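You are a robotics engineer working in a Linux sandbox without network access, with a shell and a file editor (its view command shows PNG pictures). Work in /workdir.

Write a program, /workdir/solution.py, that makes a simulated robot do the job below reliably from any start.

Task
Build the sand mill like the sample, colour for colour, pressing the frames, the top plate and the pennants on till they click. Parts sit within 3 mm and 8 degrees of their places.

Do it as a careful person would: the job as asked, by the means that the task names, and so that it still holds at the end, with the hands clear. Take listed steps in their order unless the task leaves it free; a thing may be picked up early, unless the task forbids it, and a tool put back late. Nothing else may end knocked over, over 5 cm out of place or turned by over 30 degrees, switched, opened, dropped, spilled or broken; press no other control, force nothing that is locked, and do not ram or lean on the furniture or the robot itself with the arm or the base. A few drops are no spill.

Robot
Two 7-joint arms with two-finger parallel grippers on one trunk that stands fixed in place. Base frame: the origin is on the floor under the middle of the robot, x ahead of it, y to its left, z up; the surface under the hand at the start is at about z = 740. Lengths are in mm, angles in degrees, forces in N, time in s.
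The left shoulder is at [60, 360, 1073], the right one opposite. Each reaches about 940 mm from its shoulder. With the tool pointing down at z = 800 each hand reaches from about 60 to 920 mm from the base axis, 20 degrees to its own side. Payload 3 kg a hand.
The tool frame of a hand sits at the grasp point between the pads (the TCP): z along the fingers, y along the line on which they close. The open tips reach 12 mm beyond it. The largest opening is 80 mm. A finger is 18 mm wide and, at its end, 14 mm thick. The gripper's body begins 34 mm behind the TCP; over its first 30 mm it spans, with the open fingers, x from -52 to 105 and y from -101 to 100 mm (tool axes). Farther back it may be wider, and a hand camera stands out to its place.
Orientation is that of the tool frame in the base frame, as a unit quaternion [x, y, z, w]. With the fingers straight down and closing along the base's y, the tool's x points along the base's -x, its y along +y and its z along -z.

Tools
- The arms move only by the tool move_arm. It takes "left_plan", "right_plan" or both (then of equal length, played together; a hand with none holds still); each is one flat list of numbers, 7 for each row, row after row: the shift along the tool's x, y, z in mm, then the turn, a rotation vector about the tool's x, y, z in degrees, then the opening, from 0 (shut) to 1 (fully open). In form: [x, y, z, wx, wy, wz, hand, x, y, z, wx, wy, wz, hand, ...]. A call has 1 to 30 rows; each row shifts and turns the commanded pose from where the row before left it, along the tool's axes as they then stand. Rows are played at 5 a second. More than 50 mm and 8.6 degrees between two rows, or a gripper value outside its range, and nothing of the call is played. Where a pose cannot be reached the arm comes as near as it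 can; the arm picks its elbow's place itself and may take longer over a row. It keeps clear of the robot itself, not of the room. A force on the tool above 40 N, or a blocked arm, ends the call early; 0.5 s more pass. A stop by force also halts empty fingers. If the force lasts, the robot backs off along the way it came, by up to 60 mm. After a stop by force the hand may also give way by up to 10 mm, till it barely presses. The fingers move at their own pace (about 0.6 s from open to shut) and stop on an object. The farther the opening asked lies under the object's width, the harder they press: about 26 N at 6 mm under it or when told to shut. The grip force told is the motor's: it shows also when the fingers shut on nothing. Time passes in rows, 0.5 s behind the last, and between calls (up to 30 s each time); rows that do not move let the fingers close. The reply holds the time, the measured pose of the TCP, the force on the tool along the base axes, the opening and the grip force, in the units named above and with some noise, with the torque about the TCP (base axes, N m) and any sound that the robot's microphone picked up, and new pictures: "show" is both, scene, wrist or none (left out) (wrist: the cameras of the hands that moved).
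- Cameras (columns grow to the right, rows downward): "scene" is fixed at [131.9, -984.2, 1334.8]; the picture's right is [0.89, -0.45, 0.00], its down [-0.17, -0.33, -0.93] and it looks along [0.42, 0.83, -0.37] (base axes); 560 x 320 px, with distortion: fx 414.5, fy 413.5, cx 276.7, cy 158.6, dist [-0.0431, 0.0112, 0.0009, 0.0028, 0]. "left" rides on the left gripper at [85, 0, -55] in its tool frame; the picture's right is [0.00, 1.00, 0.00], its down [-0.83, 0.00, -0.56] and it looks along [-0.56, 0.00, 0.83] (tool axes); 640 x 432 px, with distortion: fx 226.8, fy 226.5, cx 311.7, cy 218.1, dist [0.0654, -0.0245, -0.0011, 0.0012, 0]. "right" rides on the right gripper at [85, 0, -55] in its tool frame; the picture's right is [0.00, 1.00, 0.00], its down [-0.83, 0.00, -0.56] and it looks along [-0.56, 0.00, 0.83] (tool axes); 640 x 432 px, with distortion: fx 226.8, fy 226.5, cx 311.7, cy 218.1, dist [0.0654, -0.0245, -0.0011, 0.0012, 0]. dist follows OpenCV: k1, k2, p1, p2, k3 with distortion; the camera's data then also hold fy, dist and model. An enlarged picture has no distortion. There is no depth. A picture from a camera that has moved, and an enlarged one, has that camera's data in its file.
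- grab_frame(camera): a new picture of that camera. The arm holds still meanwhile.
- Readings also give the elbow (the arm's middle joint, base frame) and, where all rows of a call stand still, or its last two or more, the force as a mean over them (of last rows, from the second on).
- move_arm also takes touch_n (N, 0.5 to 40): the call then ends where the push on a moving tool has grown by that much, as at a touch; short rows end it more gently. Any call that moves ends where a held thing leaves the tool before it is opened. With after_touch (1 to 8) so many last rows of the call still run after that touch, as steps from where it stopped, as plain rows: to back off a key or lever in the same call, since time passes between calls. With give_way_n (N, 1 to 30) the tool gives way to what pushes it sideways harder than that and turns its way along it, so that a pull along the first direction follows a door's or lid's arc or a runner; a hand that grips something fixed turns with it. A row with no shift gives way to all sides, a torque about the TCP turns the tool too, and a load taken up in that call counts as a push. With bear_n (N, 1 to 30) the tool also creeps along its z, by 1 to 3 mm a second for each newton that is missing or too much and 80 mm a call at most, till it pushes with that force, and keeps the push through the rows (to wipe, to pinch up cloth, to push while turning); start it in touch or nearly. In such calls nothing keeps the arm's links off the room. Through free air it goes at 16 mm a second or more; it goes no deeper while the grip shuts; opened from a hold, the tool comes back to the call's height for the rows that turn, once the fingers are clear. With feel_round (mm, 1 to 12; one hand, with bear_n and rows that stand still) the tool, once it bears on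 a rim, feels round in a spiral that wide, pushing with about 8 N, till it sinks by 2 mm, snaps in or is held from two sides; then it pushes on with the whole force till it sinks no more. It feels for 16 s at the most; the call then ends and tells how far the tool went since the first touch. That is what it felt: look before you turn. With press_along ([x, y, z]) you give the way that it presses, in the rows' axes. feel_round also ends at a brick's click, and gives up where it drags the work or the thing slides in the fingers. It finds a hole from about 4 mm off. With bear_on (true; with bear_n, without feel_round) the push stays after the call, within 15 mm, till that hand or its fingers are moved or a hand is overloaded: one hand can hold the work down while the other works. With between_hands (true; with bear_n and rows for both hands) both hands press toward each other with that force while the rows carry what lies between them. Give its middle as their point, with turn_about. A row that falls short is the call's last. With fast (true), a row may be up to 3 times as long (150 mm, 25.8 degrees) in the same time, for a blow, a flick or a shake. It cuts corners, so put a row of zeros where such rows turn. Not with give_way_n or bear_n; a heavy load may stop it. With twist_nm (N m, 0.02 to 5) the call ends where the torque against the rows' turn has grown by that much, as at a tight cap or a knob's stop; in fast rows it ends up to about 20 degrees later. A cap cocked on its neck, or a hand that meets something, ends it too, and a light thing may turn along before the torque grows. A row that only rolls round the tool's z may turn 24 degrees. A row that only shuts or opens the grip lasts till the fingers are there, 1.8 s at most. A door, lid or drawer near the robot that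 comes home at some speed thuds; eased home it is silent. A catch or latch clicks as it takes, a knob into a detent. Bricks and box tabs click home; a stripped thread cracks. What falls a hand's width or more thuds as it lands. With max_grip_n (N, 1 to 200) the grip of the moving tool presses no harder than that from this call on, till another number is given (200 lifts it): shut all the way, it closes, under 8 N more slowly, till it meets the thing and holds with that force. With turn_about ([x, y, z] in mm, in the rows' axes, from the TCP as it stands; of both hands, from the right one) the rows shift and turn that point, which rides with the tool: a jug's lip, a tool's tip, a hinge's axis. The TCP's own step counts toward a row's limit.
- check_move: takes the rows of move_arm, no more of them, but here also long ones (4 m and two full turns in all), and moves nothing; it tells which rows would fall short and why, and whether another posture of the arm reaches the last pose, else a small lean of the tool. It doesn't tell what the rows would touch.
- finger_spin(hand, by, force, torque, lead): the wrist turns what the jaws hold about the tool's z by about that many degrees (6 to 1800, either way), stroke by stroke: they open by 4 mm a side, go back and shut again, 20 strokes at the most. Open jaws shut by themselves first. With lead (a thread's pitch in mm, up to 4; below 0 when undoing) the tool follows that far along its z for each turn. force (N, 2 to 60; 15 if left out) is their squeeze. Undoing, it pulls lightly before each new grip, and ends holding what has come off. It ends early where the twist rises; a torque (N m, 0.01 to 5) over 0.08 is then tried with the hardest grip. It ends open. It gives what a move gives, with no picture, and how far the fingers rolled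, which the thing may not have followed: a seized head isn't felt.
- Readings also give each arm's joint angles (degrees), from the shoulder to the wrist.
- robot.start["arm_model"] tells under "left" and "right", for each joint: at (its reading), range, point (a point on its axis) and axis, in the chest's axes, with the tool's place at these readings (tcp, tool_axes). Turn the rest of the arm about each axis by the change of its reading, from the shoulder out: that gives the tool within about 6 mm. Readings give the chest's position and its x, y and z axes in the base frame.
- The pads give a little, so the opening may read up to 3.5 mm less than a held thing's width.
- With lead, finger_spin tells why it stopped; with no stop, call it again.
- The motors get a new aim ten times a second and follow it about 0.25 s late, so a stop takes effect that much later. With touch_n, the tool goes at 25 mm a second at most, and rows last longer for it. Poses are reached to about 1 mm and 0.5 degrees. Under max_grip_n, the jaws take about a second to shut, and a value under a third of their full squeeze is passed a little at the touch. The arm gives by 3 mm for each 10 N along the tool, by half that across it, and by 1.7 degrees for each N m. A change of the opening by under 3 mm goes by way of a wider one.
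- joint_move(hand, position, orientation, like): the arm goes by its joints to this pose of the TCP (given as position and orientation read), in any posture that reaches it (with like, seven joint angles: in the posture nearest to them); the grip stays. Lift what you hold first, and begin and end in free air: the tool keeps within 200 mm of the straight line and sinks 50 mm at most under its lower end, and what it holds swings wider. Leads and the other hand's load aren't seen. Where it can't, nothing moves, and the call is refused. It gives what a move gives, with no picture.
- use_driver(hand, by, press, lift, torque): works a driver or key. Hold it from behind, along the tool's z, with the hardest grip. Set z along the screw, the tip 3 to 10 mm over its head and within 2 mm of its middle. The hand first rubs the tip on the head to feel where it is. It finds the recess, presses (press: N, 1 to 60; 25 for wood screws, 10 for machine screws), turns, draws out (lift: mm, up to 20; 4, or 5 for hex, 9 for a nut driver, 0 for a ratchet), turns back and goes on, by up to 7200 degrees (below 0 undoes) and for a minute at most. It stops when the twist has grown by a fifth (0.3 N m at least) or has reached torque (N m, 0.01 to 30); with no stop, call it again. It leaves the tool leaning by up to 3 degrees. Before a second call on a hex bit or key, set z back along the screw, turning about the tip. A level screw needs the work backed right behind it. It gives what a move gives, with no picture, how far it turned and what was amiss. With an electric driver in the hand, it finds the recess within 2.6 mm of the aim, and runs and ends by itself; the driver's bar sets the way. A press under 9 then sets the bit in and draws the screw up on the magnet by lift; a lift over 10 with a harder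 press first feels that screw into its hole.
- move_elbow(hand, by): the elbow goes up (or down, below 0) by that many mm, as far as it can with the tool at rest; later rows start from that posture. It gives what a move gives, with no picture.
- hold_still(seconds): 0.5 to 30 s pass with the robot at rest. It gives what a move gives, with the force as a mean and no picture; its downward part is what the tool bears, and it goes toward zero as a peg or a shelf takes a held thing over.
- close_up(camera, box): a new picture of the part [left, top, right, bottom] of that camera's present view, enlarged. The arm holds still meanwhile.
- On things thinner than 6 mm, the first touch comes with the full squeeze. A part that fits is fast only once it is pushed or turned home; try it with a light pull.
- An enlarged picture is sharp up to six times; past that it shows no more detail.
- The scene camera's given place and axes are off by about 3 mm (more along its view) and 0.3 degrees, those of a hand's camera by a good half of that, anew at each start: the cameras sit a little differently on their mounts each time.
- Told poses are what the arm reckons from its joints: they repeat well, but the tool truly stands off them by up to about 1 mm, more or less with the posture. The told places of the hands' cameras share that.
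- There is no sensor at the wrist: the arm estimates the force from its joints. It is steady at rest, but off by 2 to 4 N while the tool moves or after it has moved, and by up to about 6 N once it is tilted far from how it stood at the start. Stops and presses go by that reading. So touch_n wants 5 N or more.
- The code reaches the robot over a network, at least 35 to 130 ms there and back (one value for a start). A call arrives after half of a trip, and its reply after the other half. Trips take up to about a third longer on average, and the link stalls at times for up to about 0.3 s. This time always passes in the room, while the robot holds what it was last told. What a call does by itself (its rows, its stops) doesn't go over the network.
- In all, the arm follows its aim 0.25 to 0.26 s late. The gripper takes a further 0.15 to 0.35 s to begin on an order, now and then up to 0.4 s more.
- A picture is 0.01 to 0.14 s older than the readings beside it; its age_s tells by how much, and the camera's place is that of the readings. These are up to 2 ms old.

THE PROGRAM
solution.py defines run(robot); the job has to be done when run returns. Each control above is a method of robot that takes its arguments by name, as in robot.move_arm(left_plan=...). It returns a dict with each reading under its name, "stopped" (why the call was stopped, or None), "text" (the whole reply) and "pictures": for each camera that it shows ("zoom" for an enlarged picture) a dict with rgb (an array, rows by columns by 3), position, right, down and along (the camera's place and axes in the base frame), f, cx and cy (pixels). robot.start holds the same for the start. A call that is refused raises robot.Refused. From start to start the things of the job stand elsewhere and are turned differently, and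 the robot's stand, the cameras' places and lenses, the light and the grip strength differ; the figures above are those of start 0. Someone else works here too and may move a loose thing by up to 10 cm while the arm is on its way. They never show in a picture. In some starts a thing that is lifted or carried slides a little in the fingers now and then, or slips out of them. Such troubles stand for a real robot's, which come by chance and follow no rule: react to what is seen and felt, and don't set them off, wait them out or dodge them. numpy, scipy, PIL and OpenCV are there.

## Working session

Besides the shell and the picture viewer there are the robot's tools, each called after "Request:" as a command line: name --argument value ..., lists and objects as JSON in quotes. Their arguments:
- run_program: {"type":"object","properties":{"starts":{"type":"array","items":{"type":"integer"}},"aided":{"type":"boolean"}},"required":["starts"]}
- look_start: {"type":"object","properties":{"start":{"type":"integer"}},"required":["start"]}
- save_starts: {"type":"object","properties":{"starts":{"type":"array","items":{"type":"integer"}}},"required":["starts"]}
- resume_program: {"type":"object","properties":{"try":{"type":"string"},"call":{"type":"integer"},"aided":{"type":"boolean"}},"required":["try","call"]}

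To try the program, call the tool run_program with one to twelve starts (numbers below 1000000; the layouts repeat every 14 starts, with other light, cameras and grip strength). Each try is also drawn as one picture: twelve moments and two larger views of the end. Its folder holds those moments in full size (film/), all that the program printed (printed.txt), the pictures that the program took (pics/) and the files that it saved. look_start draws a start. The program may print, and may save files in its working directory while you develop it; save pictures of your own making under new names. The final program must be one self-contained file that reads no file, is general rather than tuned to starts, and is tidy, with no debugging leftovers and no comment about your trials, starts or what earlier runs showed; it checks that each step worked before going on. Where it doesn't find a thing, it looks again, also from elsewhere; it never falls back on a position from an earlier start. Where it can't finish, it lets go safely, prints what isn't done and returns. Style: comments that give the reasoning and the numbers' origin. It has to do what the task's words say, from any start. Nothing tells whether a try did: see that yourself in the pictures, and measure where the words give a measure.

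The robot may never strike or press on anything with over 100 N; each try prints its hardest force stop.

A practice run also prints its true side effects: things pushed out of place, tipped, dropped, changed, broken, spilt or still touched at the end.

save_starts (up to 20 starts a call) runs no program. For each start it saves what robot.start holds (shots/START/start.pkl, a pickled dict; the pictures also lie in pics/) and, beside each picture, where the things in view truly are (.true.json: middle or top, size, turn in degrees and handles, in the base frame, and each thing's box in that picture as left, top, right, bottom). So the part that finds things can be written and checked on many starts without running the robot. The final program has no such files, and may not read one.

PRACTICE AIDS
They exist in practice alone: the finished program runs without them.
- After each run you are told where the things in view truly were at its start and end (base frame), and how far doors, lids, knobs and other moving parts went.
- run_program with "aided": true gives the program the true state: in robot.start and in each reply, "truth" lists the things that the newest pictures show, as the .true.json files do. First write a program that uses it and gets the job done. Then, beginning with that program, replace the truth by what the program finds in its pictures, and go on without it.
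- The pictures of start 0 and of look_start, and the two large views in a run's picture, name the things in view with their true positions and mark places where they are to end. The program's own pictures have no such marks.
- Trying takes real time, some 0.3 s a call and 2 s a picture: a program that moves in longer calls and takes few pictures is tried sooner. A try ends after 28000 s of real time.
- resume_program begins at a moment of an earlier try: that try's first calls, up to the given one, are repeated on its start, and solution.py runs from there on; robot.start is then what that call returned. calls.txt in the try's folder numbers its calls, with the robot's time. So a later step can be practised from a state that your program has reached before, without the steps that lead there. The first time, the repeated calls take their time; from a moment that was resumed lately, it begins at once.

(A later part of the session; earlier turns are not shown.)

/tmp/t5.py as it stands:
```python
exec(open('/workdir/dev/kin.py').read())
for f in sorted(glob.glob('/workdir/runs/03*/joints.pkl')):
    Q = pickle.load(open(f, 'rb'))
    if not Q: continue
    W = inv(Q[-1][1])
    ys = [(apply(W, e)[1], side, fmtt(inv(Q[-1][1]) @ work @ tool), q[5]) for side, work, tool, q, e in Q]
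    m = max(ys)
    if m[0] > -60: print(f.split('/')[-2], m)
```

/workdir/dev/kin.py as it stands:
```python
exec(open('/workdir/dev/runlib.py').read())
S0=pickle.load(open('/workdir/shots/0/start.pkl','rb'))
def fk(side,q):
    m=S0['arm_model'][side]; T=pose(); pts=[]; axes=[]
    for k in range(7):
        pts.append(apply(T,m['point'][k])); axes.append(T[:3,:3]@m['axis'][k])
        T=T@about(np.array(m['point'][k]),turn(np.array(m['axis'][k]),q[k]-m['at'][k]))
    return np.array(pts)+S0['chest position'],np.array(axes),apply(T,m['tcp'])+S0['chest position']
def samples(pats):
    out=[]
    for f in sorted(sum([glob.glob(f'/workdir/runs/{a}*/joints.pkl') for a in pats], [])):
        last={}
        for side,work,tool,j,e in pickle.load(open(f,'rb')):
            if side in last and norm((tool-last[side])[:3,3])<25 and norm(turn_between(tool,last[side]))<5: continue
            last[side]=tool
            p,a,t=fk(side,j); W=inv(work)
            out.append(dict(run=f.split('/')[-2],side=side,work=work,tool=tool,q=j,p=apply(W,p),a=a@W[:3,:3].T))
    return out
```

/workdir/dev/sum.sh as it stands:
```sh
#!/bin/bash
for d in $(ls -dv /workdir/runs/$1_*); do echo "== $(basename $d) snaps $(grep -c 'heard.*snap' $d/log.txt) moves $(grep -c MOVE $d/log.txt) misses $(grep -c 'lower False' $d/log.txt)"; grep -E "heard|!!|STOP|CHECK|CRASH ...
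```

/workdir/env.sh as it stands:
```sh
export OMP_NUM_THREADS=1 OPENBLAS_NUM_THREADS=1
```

View /tmp/show.png

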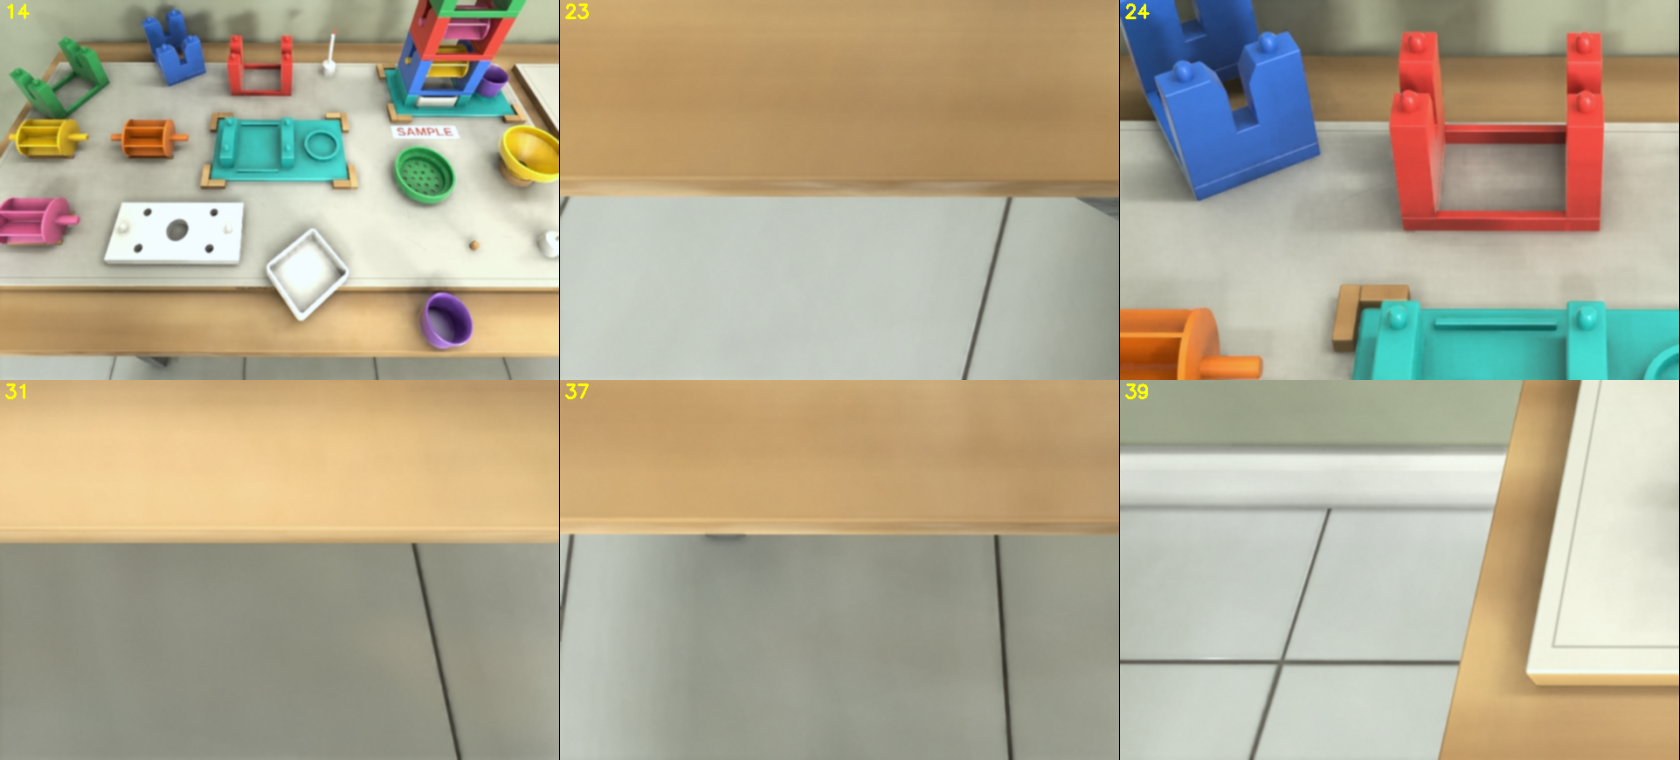

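Request:
run_program --starts '[119,130,133,144,131,120,121,122,123,124,125,126]'

```text
start 119: the program ran to its end; ended at 752 s after 585 calls; force stops 0; side effects: none; picture: runs/040_start119/film.png
truly, at the start (base frame, mm): white catch pan middle [736.0, -342.0, 756.0], turned 56.0 degrees; purple pail middle [717.0, 98.0, 754.0], turned 42.0 degrees; yellow mill wheel middle [471.0, 109.0, 770.0], turned 32.0 degrees; pink mill wheel middle [459.0, 14.0, 770.0], turned -45.0 degrees; orange mill wheel middle [522.0, 71.0, 770.0], turned -138.0 degrees; yellow hopper middle [807.0, -256.0, 773.0], turned -45.0 degrees; green sieve middle [735.0, -195.0, 760.0], turned -45.0 degrees; blue frame middle [627.0, 49.0, 781.0], turned -117.0 degrees; red frame middle [740.0, -16.0, 781.0], turned -126.0 degrees; green frame middle [567.0, 185.0, 781.0], turned -176.0 degrees; white top plate middle [527.0, -35.0, 761.0], turned -138.0 degrees; red pennant middle [604.0, -211.0, 770.0], turned 139.0 degrees; red pennant middle [785.0, -61.0, 782.0], turned -92.0 degrees; teal mill foot middle [662.0, -75.0, 767.0], turned -45.0 degrees; sample mill middle [852.0, -155.0, 878.0], turned -45.0 degrees; mill work board middle [663.0, -73.0, 751.0], turned -45.0 degrees
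truly, at the end (base frame, mm): white catch pan middle [648.0, -60.0, 765.0], turned 135.0 degrees; purple pail middle [692.0, -106.0, 771.0], turned 72.0 degrees; yellow mill wheel middle [647.0, -60.0, 805.0], turned -45.0 degrees; pink mill wheel middle [646.0, -59.0, 857.0], turned -45.0 degrees; orange mill wheel middle [648.0, -60.0, 909.0], turned 135.0 degrees; yellow hopper middle [648.0, -60.0, 952.0], turned -45.0 degrees; green sieve middle [648.0, -61.0, 974.0], turned -46.0 degrees; blue frame middle [647.0, -60.0, 805.0], turned 135.0 degrees; red frame middle [647.0, -60.0, 857.0], turned 135.0 degrees; green frame middle [647.0, -60.0, 909.0], turned 135.0 degrees; white top plate middle [647.0, -60.0, 941.0], turned -45.0 degrees; red pennant middle [683.0, -96.0, 973.0], turned -45.0 degrees; red pennant middle [621.0, -34.0, 973.0], turned -45.0 degrees

start 130: the program ran to its end; ended at 686 s after 559 calls; force stops 0; side effects: none; picture: runs/040_start130/film.png
truly, at the start (base frame, mm): white catch pan middle [600.0, -166.0, 760.0], turned -45.0 degrees; purple pail middle [502.0, -117.0, 754.0], turned -54.0 degrees; yellow mill wheel middle [502.0, 88.0, 770.0], turned -45.0 degrees; pink mill wheel middle [374.0, -9.0, 758.0], turned -56.0 degrees; orange mill wheel middle [572.0, 18.0, 770.0], turned -45.0 degrees; yellow hopper middle [807.0, -256.0, 773.0], turned -45.0 degrees; green sieve middle [745.0, -190.0, 760.0], turned 140.0 degrees; blue frame middle [637.0, 84.0, 776.0], turned 131.0 degrees; red frame middle [774.0, -9.0, 781.0], turned 143.0 degrees; green frame middle [548.0, 167.0, 781.0], turned -72.0 degrees; white top plate middle [541.0, -75.0, 761.0], turned -45.0 degrees; red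 pennant middle [750.0, -327.0, 782.0], turned 135.0 degrees; red pennant middle [679.0, -220.0, 782.0], turned -39.0 degrees; teal mill foot middle [662.0, -75.0, 767.0], turned -45.0 degrees; mill work board middle [663.0, -73.0, 751.0], turned -45.0 degrees; sample mill middle [852.0, -155.0, 878.0], turned -45.0 degrees
truly, at the end (base frame, mm): white catch pan middle [647.0, -59.0, 765.0], turned -46.0 degrees; purple pail middle [691.0, -105.0, 771.0], turned -10.0 degrees; yellow mill wheel middle [647.0, -60.0, 805.0], turned -46.0 degrees; pink mill wheel middle [647.0, -60.0, 857.0], turned -45.0 degrees; orange mill wheel middle [647.0, -60.0, 909.0], turned -46.0 degrees; yellow hopper middle [647.0, -61.0, 952.0], turned -45.0 degrees; green sieve middle [647.0, -61.0, 974.0], turned -159.0 degrees; blue frame middle [647.0, -60.0, 805.0], turned -46.0 degrees; red frame middle [647.0, -60.0, 857.0], turned 134.0 degrees; green frame middle [647.0, -60.0, 909.0], turned -46.0 degrees; white top plate middle [647.0, -60.0, 941.0], turned -46.0 degrees; red pennant middle [621.0, -33.0, 973.0], turned -46.0 degrees; red pennant middle [682.0, -97.0, 973.0], turned -46.0 degrees

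start 133: the program ran to its end; ended at 798 s after 584 calls; force stops 0; side effects: none; picture: runs/040_start133/film.png
truly, at the start (base frame, mm): white catch pan middle [736.0, -342.0, 756.0], turned 56.0 degrees; purple pail middle [717.0, 98.0, 754.0], turned 43.0 degrees; yellow mill wheel middle [471.0, 109.0, 770.0], turned 33.0 degrees; pink mill wheel middle [459.0, 14.0, 770.0], turned -45.0 degrees; orange mill wheel middle [522.0, 71.0, 770.0], turned -138.0 degrees; yellow hopper middle [808.0, -256.0, 773.0], turned -45.0 degrees; green sieve middle [735.0, -194.0, 760.0], turned -45.0 degrees; blue frame middle [627.0, 49.0, 781.0], turned -117.0 degrees; red frame middle [740.0, -16.0, 781.0], turned -126.0 degrees; green frame middle [567.0, 185.0, 781.0], turned -176.0 degrees; white top plate middle [527.0, -34.0, 761.0], turned -137.0 degrees; red pennant middle [604.0, -210.0, 770.0], turned 139.0 degrees; red pennant middle [785.0, -61.0, 782.0], turned -92.0 degrees; teal mill foot middle [662.0, -75.0, 767.0], turned -45.0 degrees; mill work board middle [663.0, -72.0, 751.0], turned -45.0 degrees; sample mill middle [852.0, -155.0, 878.0], turned -45.0 degrees
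truly, at the end (base frame, mm): white catch pan middle [648.0, -59.0, 765.0], turned 135.0 degrees; purple pail middle [693.0, -104.0, 771.0], turned 176.0 degrees; yellow mill wheel middle [648.0, -60.0, 805.0], turned -45.0 degrees; pink mill wheel middle [648.0, -59.0, 857.0], turned -45.0 degrees; orange mill wheel middle [648.0, -59.0, 909.0], turned 135.0 degrees; yellow hopper middle [647.0, -60.0, 952.0], turned -46.0 degrees; green sieve middle [647.0, -60.0, 974.0], turned -46.0 degrees; blue frame middle [647.0, -60.0, 805.0], turned 135.0 degrees; red frame middle [647.0, -60.0, 857.0], turned -45.0 degrees; green frame middle [647.0, -60.0, 909.0], turned 135.0 degrees; white top plate middle [647.0, -60.0, 941.0], turned -45.0 degrees; red pennant middle [683.0, -96.0, 973.0], turned -45.0 degrees; red pennant middle [621.0, -33.0, 973.0], turned -45.0 degrees

start 144: the program ran to its end; ended at 718 s after 577 calls; force stops 0; side effects: none; picture: runs/040_start144/film.png
truly, at the start (base frame, mm): white catch pan middle [600.0, -166.0, 760.0], turned -45.0 degrees; purple pail middle [502.0, -117.0, 754.0], turned -54.0 degrees; yellow mill wheel middle [502.0, 88.0, 770.0], turned -45.0 degrees; pink mill wheel middle [374.0, -9.0, 758.0], turned -56.0 degrees; orange mill wheel middle [572.0, 18.0, 770.0], turned -45.0 degrees; yellow hopper middle [807.0, -256.0, 773.0], turned -45.0 degrees; green sieve middle [745.0, -190.0, 760.0], turned 140.0 degrees; blue frame middle [637.0, 84.0, 776.0], turned 131.0 degrees; red frame middle [774.0, -9.0, 781.0], turned 143.0 degrees; green frame middle [548.0, 167.0, 781.0], turned -72.0 degrees; white top plate middle [541.0, -75.0, 761.0], turned -45.0 degrees; red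 pennant middle [750.0, -327.0, 782.0], turned 135.0 degrees; red pennant middle [679.0, -220.0, 782.0], turned -39.0 degrees; teal mill foot middle [662.0, -75.0, 767.0], turned -45.0 degrees; mill work board middle [663.0, -73.0, 751.0], turned -45.0 degrees
truly, at the end (base frame, mm): white catch pan middle [647.0, -59.0, 765.0], turned -45.0 degrees; purple pail middle [691.0, -105.0, 771.0], turned -9.0 degrees; yellow mill wheel middle [648.0, -61.0, 805.0], turned -45.0 degrees; pink mill wheel middle [647.0, -60.0, 857.0], turned -45.0 degrees; orange mill wheel middle [647.0, -61.0, 909.0], turned -45.0 degrees; yellow hopper middle [647.0, -60.0, 952.0], turned -45.0 degrees; green sieve middle [647.0, -60.0, 974.0], turned -159.0 degrees; blue frame middle [647.0, -60.0, 805.0], turned -45.0 degrees; red frame middle [647.0, -60.0, 857.0], turned 135.0 degrees; green frame middle [647.0, -60.0, 909.0], turned -45.0 degrees; white top plate middle [647.0, -60.0, 941.0], turned -45.0 degrees; red pennant middle [620.0, -34.0, 973.0], turned -45.0 degrees; red pennant middle [682.0, -96.0, 973.0], turned -46.0 degrees

start 131: the program ran to its end; ended at 772 s after 607 calls; force stops 0; side effects: none; picture: runs/040_start131/film.png
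truly, at the start (base frame, mm): white catch pan middle [630.0, -95.0, 760.0], turned -2.0 degrees; purple pail middle [874.0, -138.0, 754.0], turned -46.0 degrees; yellow mill wheel middle [717.0, 158.0, 770.0], turned -90.0 degrees; pink mill wheel middle [639.0, 191.0, 770.0], turned -92.0 degrees; orange mill wheel middle [717.0, 58.0, 770.0], turned -90.0 degrees; yellow hopper middle [690.0, -302.0, 773.0], turned -90.0 degrees; green sieve middle [682.0, -207.0, 760.0], turned -90.0 degrees; blue frame middle [854.0, 72.0, 779.0], turned 168.0 degrees; red frame middle [794.0, -99.0, 781.0], turned -93.0 degrees; green frame middle [789.0, 152.0, 781.0], turned 92.0 degrees; white top plate middle [630.0, 15.0, 761.0], turned -90.0 degrees; red pennant middle [575.0, -92.0, 770.0], turned -61.0 degrees; red pennant middle [605.0, -331.0, 782.0], turned 141.0 degrees; paddle wheel axle middle [675.0, -459.0, 770.0], turned -90.0 degrees; sample mill middle [793.0, -261.0, 878.0], turned -90.0 degrees; teal mill foot middle [715.0, -71.0, 767.0], turned -90.0 degrees
truly, at the end (base frame, mm): white catch pan middle [716.0, -51.0, 765.0], turned 90.0 degrees; purple pail middle [716.0, -114.0, 771.0], turned 36.0 degrees; yellow mill wheel middle [715.0, -50.0, 805.0], turned -89.0 degrees; pink mill wheel middle [716.0, -50.0, 857.0], turned -90.0 degrees; orange mill wheel middle [716.0, -51.0, 909.0], turned -89.0 degrees; yellow hopper middle [716.0, -51.0, 952.0], turned -90.0 degrees; green sieve middle [716.0, -51.0, 974.0], turned -75.0 degrees; blue frame middle [715.0, -50.0, 805.0], turned 90.0 degrees; red frame middle [715.0, -50.0, 857.0], turned -90.0 degrees; green frame middle [715.0, -50.0, 909.0], turned 91.0 degrees; white top plate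 middle [715.0, -50.0, 941.0], turned -90.0 degrees; red pennant middle [715.0, -101.0, 973.0], turned -90.0 degrees; red pennant middle [715.0, -13.0, 973.0], turned -89.0 degrees

start 120: the program ran to its end; ended at 1421 s after 782 calls; force stops 0; side effects: none; picture: runs/040_start120/film.png
truly, at the start (base frame, mm): white catch pan middle [586.0, 50.0, 759.0], turned 1.0 degrees; purple pail middle [559.0, 11.0, 755.0], turned -100.0 degrees; yellow mill wheel middle [717.0, 308.0, 770.0], turned -90.0 degrees; pink mill wheel middle [642.0, 318.0, 770.0], turned -38.0 degrees; orange mill wheel middle [692.0, 197.0, 770.0], turned -80.0 degrees; yellow hopper middle [710.0, -178.0, 772.0], turned -82.0 degrees; green sieve middle [805.0, 103.0, 760.0], turned 2.0 degrees; blue frame middle [829.0, 7.0, 781.0], turned -5.0 degrees; red frame middle [794.0, 215.0, 781.0], turned 71.0 degrees; green frame middle [817.0, 318.0, 781.0], turned 91.0 degrees; white top plate middle [630.0, 165.0, 761.0], turned -90.0 degrees; red pennant middle [566.0, 146.0, 770.0], turned -28.0 degrees; red pennant middle [587.0, -143.0, 770.0], turned -36.0 degrees; sample mill middle [793.0, -111.0, 878.0], turned -90.0 degrees; paddle wheel axle middle [675.0, -309.0, 770.0], turned -90.0 degrees; teal mill foot middle [715.0, 79.0, 767.0], turned -90.0 degrees
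truly, at the end (base frame, mm): white catch pan middle [715.0, 100.0, 765.0], turned -89.0 degrees; purple pail middle [715.0, 35.0, 771.0], turned 14.0 degrees; yellow mill wheel middle [716.0, 99.0, 805.0], turned -90.0 degrees; pink mill wheel middle [715.0, 99.0, 857.0], turned -90.0 degrees; orange mill wheel middle [716.0, 99.0, 909.0], turned -90.0 degrees; yellow hopper middle [710.0, -178.0, 772.0], turned -82.0 degrees; green sieve middle [683.0, -59.0, 760.0], turned 62.0 degrees; blue frame middle [716.0, 99.0, 805.0], turned 90.0 degrees; red frame middle [716.0, 99.0, 857.0], turned 90.0 degrees; green frame middle [716.0, 99.0, 909.0], turned 90.0 degrees; white top plate middle [783.0, 66.0, 761.0], turned -85.0 degrees; red pennant middle [566.0, 146.0, 770.0], turned -28.0 degrees; red pennant middle [587.0, -143.0, 770.0], turned -36.0 degrees

start 121: the program ran to its end; ended at 838 s after 630 calls; force stops 0; side effects: none; picture: runs/040_start121/film.png
truly, at the start (base frame, mm): white catch pan middle [630.0, -145.0, 760.0], turned -2.0 degrees; purple pail middle [595.0, -222.0, 766.0], turned 47.0 degrees; yellow mill wheel middle [717.0, 108.0, 770.0], turned -90.0 degrees; pink mill wheel middle [625.0, 148.0, 770.0], turned 11.0 degrees; orange mill wheel middle [717.0, 8.0, 770.0], turned -90.0 degrees; yellow hopper middle [642.0, -294.0, 772.0], turned 5.0 degrees; green sieve middle [704.0, -267.0, 760.0], turned 36.0 degrees; blue frame middle [843.0, 3.0, 781.0], turned 107.0 degrees; red frame middle [865.0, -143.0, 776.0], turned -88.0 degrees; green frame middle [805.0, 108.0, 781.0], turned -87.0 degrees; white top plate middle [630.0, -35.0, 761.0], turned -90.0 degrees; red pennant middle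 [782.0, -198.0, 782.0], turned -17.0 degrees; red pennant middle [595.0, -377.0, 782.0], turned 152.0 degrees; sample mill middle [793.0, -311.0, 878.0], turned -90.0 degrees; paddle wheel axle middle [675.0, -509.0, 770.0], turned -90.0 degrees; teal mill foot middle [715.0, -121.0, 767.0], turned -90.0 degrees
truly, at the end (base frame, mm): white catch pan middle [716.0, -100.0, 765.0], turned 90.0 degrees; purple pail middle [716.0, -164.0, 771.0], turned 48.0 degrees; yellow mill wheel middle [715.0, -100.0, 805.0], turned -90.0 degrees; pink mill wheel middle [716.0, -100.0, 857.0], turned -90.0 degrees; orange mill wheel middle [716.0, -100.0, 909.0], turned -90.0 degrees; yellow hopper middle [716.0, -100.0, 952.0], turned 6.0 degrees; green sieve middle [716.0, -100.0, 974.0], turned 36.0 degrees; blue frame middle [716.0, -100.0, 805.0], turned 90.0 degrees; red frame middle [716.0, -100.0, 857.0], turned 90.0 degrees; green frame middle [716.0, -100.0, 909.0], turned -90.0 degrees; white top plate middle [716.0, -100.0, 941.0], turned -90.0 degrees; red pennant middle [716.0, -151.0, 973.0], turned -89.0 degrees; red pennant middle [716.0, -63.0, 973.0], turned -89.0 degrees

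start 122: the program ran to its end; ended at 673 s after 571 calls; force stops 0; side effects: none; picture: runs/040_start122/film.png
truly, at the start (base frame, mm): white catch pan middle [630.0, 5.0, 760.0], turned -2.0 degrees; purple pail middle [572.0, -86.0, 754.0], turned 22.0 degrees; yellow mill wheel middle [690.0, 294.0, 769.0], turned 82.0 degrees; pink mill wheel middle [634.0, 235.0, 770.0], turned -90.0 degrees; orange mill wheel middle [717.0, 158.0, 770.0], turned -90.0 degrees; yellow hopper middle [690.0, -202.0, 773.0], turned -90.0 degrees; green sieve middle [689.0, -113.0, 760.0], turned -150.0 degrees; blue frame middle [817.0, 122.0, 781.0], turned -59.0 degrees; red frame middle [823.0, 4.0, 781.0], turned -2.0 degrees; green frame middle [854.0, 299.0, 777.0], turned 15.0 degrees; white top plate middle [630.0, 115.0, 761.0], turned -90.0 degrees; red pennant middle [562.0, -30.0, 770.0], turned -76.0 degrees; red pennant middle [783.0, -53.0, 782.0], turned 143.0 degrees; sample mill middle [793.0, -161.0, 878.0], turned -90.0 degrees; paddle wheel axle middle [675.0, -359.0, 770.0], turned -90.0 degrees; teal mill foot middle [715.0, 29.0, 767.0], turned -90.0 degrees
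truly, at the end (base frame, mm): white catch pan middle [715.0, 50.0, 765.0], turned -90.0 degrees; purple pail middle [716.0, -14.0, 771.0], turned 22.0 degrees; yellow mill wheel middle [716.0, 50.0, 805.0], turned 90.0 degrees; pink mill wheel middle [715.0, 50.0, 857.0], turned -90.0 degrees; orange mill wheel middle [716.0, 50.0, 909.0], turned -90.0 degrees; yellow hopper middle [716.0, 49.0, 952.0], turned -90.0 degrees; green sieve middle [716.0, 48.0, 974.0], turned -105.0 degrees; blue frame middle [715.0, 50.0, 805.0], turned -90.0 degrees; red frame middle [715.0, 50.0, 857.0], turned 90.0 degrees; green frame middle [715.0, 50.0, 909.0], turned -90.0 degrees; white top plate middle [715.0, 50.0, 941.0], turned -90.0 degrees; red pennant middle [715.0, -1.0, 973.0], turned -90.0 degrees; red pennant middle [715.0, 87.0, 973.0], turned -91.0 degrees

start 123: the program ran to its end; ended at 678 s after 547 calls; force stops 0; side effects: none; picture: runs/040_start123/film.png
truly, at the start (base frame, mm): white catch pan middle [605.0, -88.0, 760.0], turned -25.0 degrees; purple pail middle [575.0, -192.0, 754.0], turned -13.0 degrees; yellow mill wheel middle [773.0, 208.0, 770.0], turned -74.0 degrees; pink mill wheel middle [609.0, 209.0, 770.0], turned -140.0 degrees; orange mill wheel middle [717.0, 108.0, 770.0], turned -90.0 degrees; yellow hopper middle [690.0, -252.0, 773.0], turned -90.0 degrees; green sieve middle [682.0, -157.0, 760.0], turned -90.0 degrees; blue frame middle [805.0, 105.0, 781.0], turned -93.0 degrees; red frame middle [854.0, 13.0, 780.0], turned 158.0 degrees; green frame middle [868.0, 195.0, 779.0], turned 100.0 degrees; white top plate middle [601.0, 83.0, 761.0], turned -122.0 degrees; red pennant middle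 [620.0, -192.0, 782.0], turned -90.0 degrees; red pennant middle [601.0, -262.0, 782.0], turned 57.0 degrees; sample mill middle [793.0, -211.0, 878.0], turned -90.0 degrees; paddle wheel axle middle [675.0, -409.0, 770.0], turned -90.0 degrees; teal mill foot middle [715.0, -21.0, 767.0], turned -90.0 degrees
truly, at the end (base frame, mm): white catch pan middle [716.0, 0.0, 765.0], turned -90.0 degrees; purple pail middle [715.0, -64.0, 771.0], turned -58.0 degrees; yellow mill wheel middle [716.0, 0.0, 805.0], turned -90.0 degrees; pink mill wheel middle [716.0, -2.0, 857.0], turned -90.0 degrees; orange mill wheel middle [716.0, -1.0, 909.0], turned -90.0 degrees; yellow hopper middle [716.0, -1.0, 952.0], turned -91.0 degrees; green sieve middle [716.0, -1.0, 974.0], turned -75.0 degrees; blue frame middle [716.0, 0.0, 805.0], turned -90.0 degrees; red frame middle [716.0, 0.0, 857.0], turned 90.0 degrees; green frame middle [716.0, 0.0, 909.0], turned 90.0 degrees; white top plate middle [716.0, 0.0, 941.0], turned -90.0 degrees; red pennant middle [715.0, 37.0, 973.0], turned -91.0 degrees; red pennant middle [716.0, -51.0, 973.0], turned -88.0 degrees

start 124: the program ran to its end; ended at 865 s after 628 calls; force stops 0; side effects: none; picture: runs/040_start124/film.png
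truly, at the start (base frame, mm): white catch pan middle [599.0, 62.0, 760.0], turned 13.0 degrees; purple pail middle [601.0, -69.0, 766.0], turned -3.0 degrees; yellow mill wheel middle [717.0, 308.0, 770.0], turned -90.0 degrees; pink mill wheel middle [611.0, 319.0, 770.0], turned -114.0 degrees; orange mill wheel middle [717.0, 208.0, 770.0], turned -90.0 degrees; yellow hopper middle [690.0, -152.0, 773.0], turned -90.0 degrees; green sieve middle [670.0, -79.0, 760.0], turned -3.0 degrees; blue frame middle [802.0, 156.0, 781.0], turned 72.0 degrees; red frame middle [861.0, 58.0, 778.0], turned 107.0 degrees; green frame middle [809.0, 333.0, 781.0], turned 79.0 degrees; white top plate middle [629.0, 201.0, 761.0], turned -6.0 degrees; red pennant middle [698.0, -16.0, 782.0], turned 167.0 degrees; red pennant middle [617.0, -228.0, 763.0], turned 140.0 degrees; sample mill middle [793.0, -111.0, 878.0], turned -90.0 degrees; paddle wheel axle middle [675.0, -309.0, 770.0], turned -90.0 degrees; teal mill foot middle [715.0, 79.0, 767.0], turned -90.0 degrees
truly, at the end (base frame, mm): white catch pan middle [716.0, 101.0, 765.0], turned -90.0 degrees; purple pail middle [715.0, 36.0, 771.0], turned -3.0 degrees; yellow mill wheel middle [715.0, 100.0, 805.0], turned -90.0 degrees; pink mill wheel middle [716.0, 101.0, 857.0], turned -90.0 degrees; orange mill wheel middle [716.0, 100.0, 909.0], turned -90.0 degrees; yellow hopper middle [716.0, 101.0, 952.0], turned -90.0 degrees; green sieve middle [716.0, 101.0, 974.0], turned -2.0 degrees; blue frame middle [715.0, 100.0, 805.0], turned 90.0 degrees; red frame middle [715.0, 100.0, 857.0], turned 90.0 degrees; green frame middle [715.0, 100.0, 909.0], turned 90.0 degrees; white top plate middle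 [715.0, 100.0, 941.0], turned -90.0 degrees; red pennant middle [715.0, 49.0, 973.0], turned -90.0 degrees; red pennant middle [715.0, 137.0, 973.0], turned -92.0 degrees

start 125: the program ran to its end; ended at 839 s after 623 calls; force stops 0; side effects: none; picture: runs/040_start125/film.png
truly, at the start (base frame, mm): white catch pan middle [673.0, -35.0, 760.0], turned -56.0 degrees; purple pail middle [654.0, -138.0, 766.0], turned 36.0 degrees; yellow mill wheel middle [767.0, 208.0, 770.0], turned -90.0 degrees; pink mill wheel middle [684.0, 185.0, 770.0], turned -90.0 degrees; orange mill wheel middle [787.0, 115.0, 770.0], turned 106.0 degrees; yellow hopper middle [740.0, -252.0, 773.0], turned -90.0 degrees; green sieve middle [761.0, -139.0, 760.0], turned -93.0 degrees; blue frame middle [894.0, 94.0, 781.0], turned -61.0 degrees; red frame middle [876.0, -71.0, 781.0], turned -116.0 degrees; green frame middle [907.0, 181.0, 779.0], turned 3.0 degrees; white top plate middle [680.0, 65.0, 761.0], turned -90.0 degrees; red pennant middle [614.0, -230.0, 770.0], turned 138.0 degrees; red pennant middle [654.0, -298.0, 782.0], turned -172.0 degrees; sample mill middle [843.0, -211.0, 878.0], turned -90.0 degrees; paddle wheel axle middle [725.0, -409.0, 770.0], turned -90.0 degrees; teal mill foot middle [765.0, -21.0, 767.0], turned -90.0 degrees
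truly, at the end (base frame, mm): white catch pan middle [766.0, -1.0, 765.0], turned -90.0 degrees; purple pail middle [766.0, -63.0, 771.0], turned 37.0 degrees; yellow mill wheel middle [766.0, -1.0, 805.0], turned -90.0 degrees; pink mill wheel middle [765.0, 0.0, 857.0], turned -90.0 degrees; orange mill wheel middle [766.0, 1.0, 909.0], turned 90.0 degrees; yellow hopper middle [765.0, 0.0, 952.0], turned -90.0 degrees; green sieve middle [765.0, 0.0, 974.0], turned -63.0 degrees; blue frame middle [766.0, 0.0, 805.0], turned -90.0 degrees; red frame middle [766.0, 0.0, 857.0], turned -90.0 degrees; green frame middle [766.0, 0.0, 909.0], turned -90.0 degrees; white top plate middle [766.0, 0.0, 941.0], turned -90.0 degrees; red pennant middle [766.0, 37.0, 973.0], turned -90.0 degrees; red pennant middle [766.0, -51.0, 973.0], turned -89.0 degrees

start 126: the program ran to its end; ended at 768 s after 598 calls; force stops 0; side effects: none; picture: runs/040_start126/film.png
truly, at the start (base frame, mm): white catch pan middle [632.0, 7.0, 758.0], turned 154.0 degrees; purple pail middle [623.0, -82.0, 759.0], turned -141.0 degrees; yellow mill wheel middle [767.0, 258.0, 770.0], turned -90.0 degrees; pink mill wheel middle [678.0, 269.0, 770.0], turned 143.0 degrees; orange mill wheel middle [767.0, 158.0, 770.0], turned -90.0 degrees; yellow hopper middle [740.0, -202.0, 773.0], turned -90.0 degrees; green sieve middle [711.0, -124.0, 760.0], turned -159.0 degrees; blue frame middle [865.0, 148.0, 781.0], turned 100.0 degrees; red frame middle [885.0, 27.0, 781.0], turned 32.0 degrees; green frame middle [911.0, 252.0, 777.0], turned 93.0 degrees; white top plate middle [680.0, 115.0, 761.0], turned -90.0 degrees; red pennant middle [618.0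, -135.0, 770.0], turned 87.0 degrees; red pennant middle [650.0, -227.0, 782.0], turned -50.0 degrees; teal mill foot middle [765.0, 29.0, 767.0], turned -90.0 degrees; mill work board middle [768.0, 30.0, 751.0], turned -90.0 degrees; paddle wheel axle middle [725.0, -359.0, 770.0], turned -90.0 degrees
truly, at the end (base frame, mm): white catch pan middle [766.0, 50.0, 765.0], turned -89.0 degrees; purple pail middle [766.0, -14.0, 771.0], turned -59.0 degrees; yellow mill wheel middle [766.0, 50.0, 805.0], turned -90.0 degrees; pink mill wheel middle [766.0, 50.0, 857.0], turned 90.0 degrees; orange mill wheel middle [766.0, 50.0, 909.0], turned 90.0 degrees; yellow hopper middle [766.0, 49.0, 952.0], turned -74.0 degrees; green sieve middle [766.0, 49.0, 974.0], turned -83.0 degrees; blue frame middle [766.0, 50.0, 805.0], turned 90.0 degrees; red frame middle [766.0, 50.0, 857.0], turned 90.0 degrees; green frame middle [766.0, 50.0, 909.0], turned 90.0 degrees; white top plate middle [766.0, 50.0, 941.0], turned 90.0 degrees; red pennant middle [765.0, -1.0, 973.0], turned -91.0 degrees; red pennant middle [766.0, 87.0, 973.0], turned -91.0 degrees
```

```bash
cd /workdir && . ./env.sh && dev/sum.sh 040; sed -i 's/03\*/04*/' /tmp/t5.py; python3 /tmp/t5.py
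```

```text
== 040_start119 snaps 6 moves 17 misses 0
[752s c585 p117] !! The sand mill is built.
== 040_start120 snaps 3 moves 20 misses 2
[203s c97 p41] STOP left None ['row 6 (row 6: joint 6 at its end (1 is at the shoulder); short by 7.0 mm and 6.0 degrees)'] [ 62. -159. 48.] yaw-89 pi
[203s c97 p41] !! purple pail: out of reach
[677s c473 p101] !! white top plate: it has moved
[743s c515 p114] heard thud
[744s c517 p115] CHECK FAILED white top plate
[744s c517 p115] !! white top plate: it does not sit right
[856s c560 p139] !! white top plate: the fingers missed it
[957s c606 p167] !! white top plate: the fingers missed it
[1176s c687 p233] !! white top plate: it was not found
[1242s c710 p245] !! white top plate: it has moved
[1279s c728 p252] !! white top plate: it has moved
[1339s c752 p264] !! white top plate: it has moved
[1421s c782 p285] !! Not done: the white top plate is not in its place; the yellow hopper is not in its place; the green sieve is not in its place; th
== 040_start121 snaps 6 moves 18 misses 0
[159s c104 p42] !! blue frame: it has moved
[363s c262 p70] !! pink wheel: it has moved
[838s c630 p126] !! The sand mill is built.
== 040_start122 snaps 6 moves 16 misses 0
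[673s c571 p110] !! The sand mill is built.
== 040_start123 snaps 6 moves 14 misses 0
[678s c547 p102] !! The sand mill is built.
== 040_start124 snaps 6 moves 17 misses 1
[139s c52 p32] !! white pan: the fingers missed it
[865s c628 p121] !! The sand mill is built.
== 040_start125 snaps 6 moves 16 misses 1
[839s c623 p115] !! The sand mill is built.
== 040_start126 snaps 6 moves 16 misses 0
[768s c598 p112] !! The sand mill is built.
== 040_start130 snaps 6 moves 14 misses 0
[686s c559 p101] !! The sand mill is built.
== 040_start131 snaps 6 moves 16 misses 2
[772s c607 p115] !! The sand mill is built.
== 040_start133 snaps 6 moves 17 misses 0
[798s c584 p116] !! The sand mill is built.
== 040_start144 snaps 6 moves 14 misses 1
[718s c577 p104] !! The sand mill is built.
040_start130 (np.float64(-8.215780142332733), 'left', '[-23.  -1. 125.] yaw-66 pitch-5 roll2', np.float64(58.2))
040_start144 (np.float64(-3.5785376804499833), 'left', '[-22.  -2. 123.] yaw-68 pitch-10 roll3', np.float64(60.4))
```

```bash
cd /workdir && cat src/f_plan.py
```

```text
# ----------------------------------------------------------------------------------------------
# Room for the hand, grasps and ways
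# ----------------------------------------------------------------------------------------------

# What a held part must keep out of: the palm, the box behind it and the camera; then a finger, with
# y counted from its pad.
PALM_BOXES = [((-20, 20), (-101, 101), (-100, -34)), ((-52, -20), (-16, 16), (-83, -43)),
              ((20, 110), (-19, 19), (-100, -47))]
FINGER_BOXES = [((-9, 9), (0, 14), (-4, 12)), ((-9, 9), (3, 20), (-13, -4)),
                ((-10, 10), (8, 26), (-24, -13)), ((-10.5, 10.5), (0, 26), (-34, -24))]
FINGER_LANE = ((-9, 9), (2, 14), (-34, 12))          # what a fingertip sweeps on its way in
FINGER_POINTS = surface_points(triangles_of([block(*box) for box in FINGER_BOXES]), 4)
BODY_CORE = np.array([(0, y, z) for y in (-60, 0, 60) for z in (-45, -90)] + [(0, 0, -160)])   # in it at any slide
PAD_MIDDLE, TIP = 3.5, 12                            # beyond the TCP
MARGINS = ((2, 0.5), (4, 2), (8, 5), (14, 12))       # sideways and upward, from tight to travelling
SLIDES = (0, 10, -10, 19, -19, 27, -27, 34, -34)
EAVES_X = SAMPLE_AT[0] + TOWER_X - 54                # the sample's top plate juts out 19 mm, to here
TIGHT_PLAY, ROOMY_PLAY = 3.5, 7                      # between each open finger and the part


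def cheapest(costs, count):
    return [k for k in np.argsort(costs)[:count] if np.isfinite(costs[k])]


def disc(radius):
    return cv2.getStructuringElement(cv2.MORPH_ELLIPSE, (2 * radius + 1,) * 2)


def finger_points(*gaps):
    one = np.vstack([FINGER_POINTS + (0, min(gap, WIDEST) / 2, 0) for gap in gaps])
    return np.vstack([one, one * (1, -1, 1)])


def touched(points, gap, margin, finger_boxes=FINGER_BOXES):
    """Whether the hand comes within the margin of any of these points in its tool frame."""
    outside = np.c_[points[:, 0], np.abs(points[:, 1]) - gap / 2, points[:, 2]]
    return any(((p > low - margin) & (p < high + margin)).all(axis=1).any()
               for p, boxes in ((points, PALM_BOXES), (outside, finger_boxes))
               for low, high in np.transpose(boxes, (0, 2, 1)))


def tilt_cost(ups):
    """The cost of leaning the hand; `ups` holds the upward direction in the tool's axes."""
    tilt = np.degrees(np.arccos(np.clip(-ups[..., 2], -1, 1)))
    roll = np.degrees(np.arcsin(np.clip(np.abs(ups[..., 1]), 0, 1)))
    return np.where((tilt < 72) & (roll < 36), (tilt / 25) ** 2 + (roll / 20) ** 2, np.inf)


def room_for(kind, held):
    """A held part's points in the tool frame, then where they get to if it slides and swings."""
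    points = apply(held, kind.shape.points[::len(kind.shape.points) // 150])
    return np.array([points] + [apply(about(PAD_MIDDLE * Z, turn(Y, a)), points) + 10 * Z
                                for a in (-50, -25, 0, 25, 50)])


def under_eaves(points, ceiling):
    """Which points are by the sample's left side, where its top plate juts out, and over any loose part."""
    x, y, z = np.moveaxis(points, -1, 0)
    return (np.abs(x - EAVES_X) < 13) & (np.abs(y - SAMPLE_AT[1]) < 34) & (z > 65) & (z < ceiling)


def two_levels(needed):
    """Splits a way so that, with each piece at its greatest needed height, it runs lowest."""
    needed = maximum_filter1d(needed, 5)
    before, after = np.maximum.accumulate(needed), np.maximum.accumulate(needed[::-1])[::-1]
    share = np.linspace(0, 1, len(needed))
    k = np.argmin(share * before + (1 - share) * after)
    return k, before[k], after[k]


class Relief:
    """Height maps of the table and all on it.  A hand above them is also free to go straight up."""

    LOW, HIGH = np.array([-420, -280]), np.array([440, 200])

    def __init__(self, things, snug=()):
        """The things in `snug` get 2 mm less margin: the fingers have to work close by them."""
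        grid = np.stack(np.meshgrid(*map(np.arange, self.LOW, self.HIGH), indexing='ij'), axis=-1)
        floor = np.where((grid > TABLE[0]).all(axis=-1), floor_z(grid), -400).astype(np.float32)
        tops, snug_tops = np.full((2, *floor.shape), -400, np.float32)
        tops[(grid[..., 0] > NEXT_BOARD_X + 60) & (floor == 0)] = 45      # the other toy's parts
        tops[grid[..., 1] >= WALL_Y] = 5000
        for heights, group in ((tops, things), (snug_tops, snug)):
            for shape, T in group:
                points = apply(T, shape.points)
                np.maximum.at(heights, self.cell(points), points[:, 2])
        self.tops = np.maximum(tops, snug_tops)
        self.maps = [np.max([cv2.dilate(floor, disc(aside)) + 0.3 * up, cv2.dilate(tops, disc(aside)) + up,
                             cv2.erode(cv2.dilate(snug_tops, disc(aside + 1)), disc(3)) + up], axis=0)
                     for aside, up in MARGINS]
        # The wrist's links are 44 to 55 mm in radius.  Their map has cells of 4 mm.
        self.wrist_map = cv2.dilate(self.maps[3][2::4, 2::4], disc(10)) + 50

    def cell(self, points):
        return tuple(np.clip(points[..., k] + (0.5 - self.LOW[k]), 0, self.HIGH[k] - self.LOW[k] - 1)
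                     .astype(np.intp) for k in (0, 1))

    def depth(self, tools, points, level, ceiling=None):
        """For each pose, how far these points of the tool dip into the map of that margin.

        With a ceiling, the room under the sample's eaves counts as free up to that height.
        """
        depths = [np.zeros(0)]
        for k in range(0, len(tools), 200):
            some = tools[k:k + 200].astype(np.float32)
            placed = points.astype(np.float32) @ some[:, :3, :3].transpose(0, 2, 1) + some[:, None, :3, 3]
            dips = self.maps[level][self.cell(placed)] - placed[..., 2]
            if ceiling:
                dips[under_eaves(placed, ceiling)] = -1
            depths.append(dips.max(axis=1))
        return np.concatenate(depths)

    def wrist_depth(self, links):
        return (self.wrist_map[tuple(k // 4 for k in self.cell(links))] - links[..., 2]).max(axis=1)

    def play(self, tool, width):
        """How far each finger may open beyond a part of that width."""
        roomy = self.depth(tool[None], finger_points(width + 2 * ROOMY_PLAY + 4), 0)[0] < 0
        return ROOMY_PLAY if roomy else TIGHT_PLAY

    def costs(self, arm, tools, width, slide=0, ceiling=None):
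        """How unwelcome each pose is for taking or leaving a part; infinite where it will not do."""
        cost = tilt_cost(tools[:, 2])
        left = np.flatnonzero(np.isfinite(cost))
        strain, links = arm.posture(tools[left])
        cost[left] += np.where(self.wrist_depth(links[:, :-2]) < 0, strain + 20 * (self.wrist_depth(links) > 0), np.inf)
        fingers = finger_points(*np.linspace(width + 1, width + 2 * (TIGHT_PLAY + slide), 2 + slide // 12))
        for points, level, penalty in ((arm.body[::12], 0, np.inf), (fingers, 0, np.inf), (arm.body, 0, np.inf),
                                       (fingers, 1, 2), (arm.body, 1, 25), (arm.body, 2, 3)):
            left = np.flatnonzero(np.isfinite(cost))
            cost[left[self.depth(tools[left], points, level, ceiling) > 0]] += penalty
        return cost

    def above(self, tool, load):
        """The pose straight over this one in which the load hangs well clear of what is under it."""
        return raised(tool, np.clip(self.depth(tool[None], np.vstack(load), 3)[0], 40, 80))

    def in_the_open(self, arm, tool, points):
        """The pose, stepped out sideways if it is under the sample's eaves; None if there is no room for that."""
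        placed = apply(tool, points)
        x = placed[under_eaves(placed, PLATE_Z) & (self.maps[0][self.cell(placed)] > PLATE_Z), 0]
        if not len(x):
            return tool
        tool = shift(EAVES_X - 6 - x.max(), 0, 0) @ tool
        free = self.depth(tool[None], points, 0)[0] < 0 and self.wrist_depth(arm.posture(tool[None])[1])[0] < 0
        return tool if free else None

    def route(self, arm, A, B, gap, load=()):
        """Poses that lead from A up, across and down to B, as low as is safe; None if none do."""
        hand, goal = [arm.body, finger_points(gap, arm.gap)[::2]], B
        A, B = (self.in_the_open(arm, T, np.vstack([*hand, *load[:1]])) for T in (A, B))
        if A is None or B is None:
            return None
        at_start, at_end = pose(B[:3, :3], A[:3, 3]), pose(A[:3, :3], B[:3, 3])
        lowest = min(A[2, 3], B[2, 3])
        # Where the wall or a tower leaves no room to turn on the way, turn at the front of the board.
        hubs = [[pose(T[:3, :3], (x, y, lowest)) for T in (A, B)]
                for x in ((A[0, 3] + B[0, 3]) / 2, -170, 110) for y in (-20, -90)]
        options = []
        for vias in [[], [at_start], [at_end]] + hubs:
            if options and len(vias) == 2:
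                break
            stops = [A, *vias, B]
            keys = [A] + [T for P, Q in zip(stops, stops[1:]) for T in arm.way(P, Q)]
            legs = [[A]] + [between(P, Q, 12, 6) for P, Q in zip(keys, keys[1:])]
            dense, corners = np.array(sum(legs, [])), np.cumsum([len(leg) for leg in legs]) - 1
            depth = self.depth(dense, np.vstack([*hand, *load]), 3)
            # At its ends and by the wall, a way has to do with the working margin.
            cramped = (depth > 1000) | ~np.isin(np.arange(len(dense)), np.arange(3, len(dense) - 3))
            depth[cramped] = self.depth(dense[cramped], np.vstack([*hand, *load[:1]]), 0) + 14
            needed = dense[:, 2, 3] + np.maximum(depth, self.wrist_depth(arm.posture(dense)[1]))
            needed = np.maximum(needed, arm.lowest_at(dense[:, :3, 3]))
            needed[[0, -1]] = A[2, 3], B[2, 3]
            split, before, after = two_levels(np.maximum(needed, lowest))
            levels = ([(k, before) for k in (*corners[corners < split], split)]
                      + [(k, after) for k in (split, *corners[corners > split])])
            keys = np.array([raised(dense[k], z - dense[k, 2, 3]) for k, z in levels] + [B])
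            if needed.max() < 1000 and np.isfinite(arm.posture(keys[1:-1])[0]).all():
                options.append((norm(np.diff(keys[:, :3, 3], axis=0)).sum() + 2 * before + after
                                + 80 * len(vias), [A, *keys, goal]))
        return min(options, key=first)[1] if options else None


def symmetries(kind):
    spins = [pose()] if kind.axis is None else [turn(kind.axis, a) for a in range(0, 360, 15)]
    return np.array([L @ S for L in kind.likes for S in spins])


def squared(kind, T):
    """A round part's pose with its spin chosen so that its y axis is level."""
    if kind.axis is None:
        return T
    axis = T[:3, :3] @ kind.axis
    y = unit(np.cross(Z, axis)) if abs(axis[2]) < 0.999 else unit(np.cross(axis, X))
    columns = (axis, y, np.cross(axis, y)) if kind is WHEEL else (np.cross(y, axis), y, axis)
    return pose(np.transpose(columns), T[:3, 3])


class Grasps:
    """Poses of the tool in a part's axes, each with the width it closes on and a dislike."""

    def __init__(self, entries):
        self.tools, self.widths, self.dislikes = map(np.array, zip(*entries))

    def only(self, indices):
        return Grasps(zip(self.tools[indices], self.widths[indices], self.dislikes[indices]))

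    def tilt_costs(self, kind, poses):
        """A quick lower bound on each grasp's cost with the part in any of these poses."""
        ups = np.array([squared(kind, T)[2] for T in poses]).round(2)
        ups = np.unique((np.unique(ups, axis=0)[:, None, None] @ symmetries(kind)).reshape(-1, 4), axis=0)
        ups = np.einsum('pi,gij->pgj', ups, self.tools)
        clear = (ups[..., :3] @ np.hstack(BODY[:3]).reshape(-1, 3).T).min(axis=-1) + ups[..., 3] > TABLE_Z
        return (tilt_cost(ups) + 20 * ~clear).min(axis=0)

    def at(self, relief, arm, tools):
        """The costs of these tool poses, whose last index is that of the grasp."""
        cost = np.empty(tools.shape[:-2])
        for width in np.unique(self.widths):
            some = tools[..., self.widths == width, :, :]
            cost[..., self.widths == width] = relief.costs(arm, some.reshape(-1, 4, 4), width).reshape(some.shape[:-2])
        return cost

    def costs(self, relief, arm, kind, poses):
        """Tool poses and their costs, indexed by part pose, symmetry and grasp."""
        tools = (np.array([squared(kind, T) for T in poses])[:, None] @ symmetries(kind))[:, :, None] @ self.tools
        return tools, self.at(relief, arm, tools)

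    def picks(self, relief, arm, kind, T):
        """Tool poses that take a part from this pose, their costs and slides, by symmetry and grasp.

        Where the long palm has no room over the part, the hand stands to one side by the slide, at
        worst also a little askew, and the closing fingers push the part to their middle.
        """
        centred, cost = (a[0] for a in self.costs(relief, arm, kind, [T]))
        tools, slides = centred.copy(), np.zeros(cost.shape)
        points = apply(T, kind.shape.points[::len(kind.shape.points) // 200])
        floor, sunk = points[:, 2].min(), max(0, relief.depth(pose()[None], points, 0)[0])
        hopeful = (np.abs(centred[..., 2, 1]) < 0.15) & np.isfinite(tilt_cost(centred[..., 2, :]))
        hopeful[hopeful] = relief.depth(centred[hopeful], BODY_CORE, 0, PLATE_Z) < 0
        for roll, yaw, pitch in itertools.product((0, 10, 20), (0, 7, -7), (0, 5)):
            if (cost + self.dislikes).min() < (30 if roll or yaw or pitch else 10):
                break
            for slide, width in itertools.product(SLIDES, np.unique(self.widths)):
                i, k = np.nonzero(hopeful & (self.widths == width) & (width + 2 * (abs(slide) + TIGHT_PLAY) <= WIDEST))
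                aside = (about(T[:3, 3], turn(Z, yaw)) @ centred[i, k] @ turn(Y, pitch)
                         @ turn(X, roll * np.sign(slide)) @ shift(0, slide, 0))
                other = (relief.costs(arm, aside, width, abs(slide), PLATE_Z - 50)
                         + 6 + (abs(slide) + abs(yaw) + roll) / 5)
                for n in np.flatnonzero(other < cost[i, k]):
                    at = i[n], k[n]
                    x, y, z = apply(inv(centred[at]), points).T
                    in_lane = (np.abs(x) < 12) & (z < 14) & (y * np.sign(slide) > width / 2 + 3)
                    blocked = relief.depth(shift(*slide * aside[n, :2, 1], 0)[None], points, 0)[0] > sunk + 1
                    # A push that is higher up than half the part's footing may tip it.
                    steep = (aside[n, 2, 3] - floor - 10) / (np.ptp(y[points[:, 2] < floor + 3]) / 2 + 1)
                    other[n] += 2.5 * np.clip(steep - 1, 0, 2) * abs(slide)
                    if (other[n] < cost[at] and not in_lane.any() and not blocked
                            and relief.in_the_open(arm, raised(aside[n], 35), arm.body) is not None):
                        tools[at], cost[at], slides[at] = aside[n], other[n], slide
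        return tools, cost, slides

    def skewed_picks(self, relief, arm, kind, T):
        """Like picks, for a part that has fallen into a corner: the hand stands as the room allows, far
        from square to the part, and the closing fingers turn the part to suit."""
        centred = (squared(kind, T) @ symmetries(kind))[:, None] @ self.tools
        tools, cost, slides = centred.copy(), np.full(centred.shape[:2], np.inf), np.zeros(centred.shape[:2])
        points = kind.shape.points[::len(kind.shape.points) // 300]
        for roll, yaw in sorted(itertools.product(range(-45, 46, 15), repeat=2), key=norm)[1:]:
            if np.sum(cost < 40) > 20:
                break
            skewed = centred @ about(PAD_MIDDLE * Z, turn(X, roll) @ turn(Z, yaw))
            rough = self.at(relief, arm, skewed) + self.dislikes
            for at in (np.unravel_index(k, rough.shape) for k in cheapest(rough.ravel(), 12)):
                tool, width, near = skewed[at], self.widths[at[1]], apply(inv(skewed[at]) @ T, points)
                slide = next((s for s in range(0, int((WIDEST - width) / 2), 2) if not touched(
                    near, min(WIDEST, width + 2 * (s + TIGHT_PLAY)), 1.5, [*FINGER_BOXES, FINGER_LANE])), None)
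                if slide is not None:
                    turned = apply(tool @ inv(self.tools[at[1]]), points)
                    jammed = np.mean(relief.maps[0][relief.cell(turned)] > turned[:, 2] + 4)
                    other = relief.costs(arm, tool[None], width, slide)[0] + np.hypot(roll, yaw) / 3 + 200 * jammed
                    if other < cost[at]:
                        tools[at], cost[at], slides[at] = tool, other, slide
        return tools, cost, slides


def from_above(position, closing):
    return pose(np.c_[np.cross(closing, -Z), closing, -Z], position)


def presses_of(kind):
    """All ways to bear on the kind with the fingertips; a leaning hand does it near their lower edges."""
    return Grasps((from_above(middle, flip * closing) @ turn(Y, pitch) @ shift(7 * np.sign(pitch), 0, -TIP),
                   gap, abs(pitch) / 5)
                  for middle, closing, gap in kind.presses for flip in SIDES for pitch in range(-20, 21, 10))


@functools.lru_cache(maxsize=None)
def grasps_of(kind):
    """All ways to come at the kind's pinches in which nothing but the pads touches the part."""
    entries = []
    # A low part can only be had with the ends or the corners of the pads.
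    holds = [((0, 0, 0), 0)] + [((x, 0, -3.5), 3 + abs(x) / 4) for x in (0, -4.5, 4.5)
                                if kind not in (FRAME, WHEEL)]
    for (middle, closing, width, dislike), flip in itertools.product(kind.pinches, SIDES):
        if flip < 0 and kind.axis is Z and not middle[1]:
            continue
        for pitch, (offset, worse) in itertools.product(range(-180, 180, 10),
                                                        holds[:1] if dislike == MAKESHIFT else holds):
            G = from_above(middle, flip * closing) @ turn(Y, pitch) @ shift(offset - PAD_MIDDLE * Z)
            if not touched(apply(inv(G), kind.shape.points), width + 5, 0 if dislike == MAKESHIFT else 1.5,
                           [*FINGER_BOXES, FINGER_LANE]):
                # A flag's turn shows best from its tip, and poorly from its side or from behind the mast.
                flag_unclear = kind is PENNANT and abs(heading((G @ CAMERA)[:3, 3])) > 65
                entries.append((G, width, dislike + worse + 1.5 * flag_unclear))
    return Grasps(entries)
```

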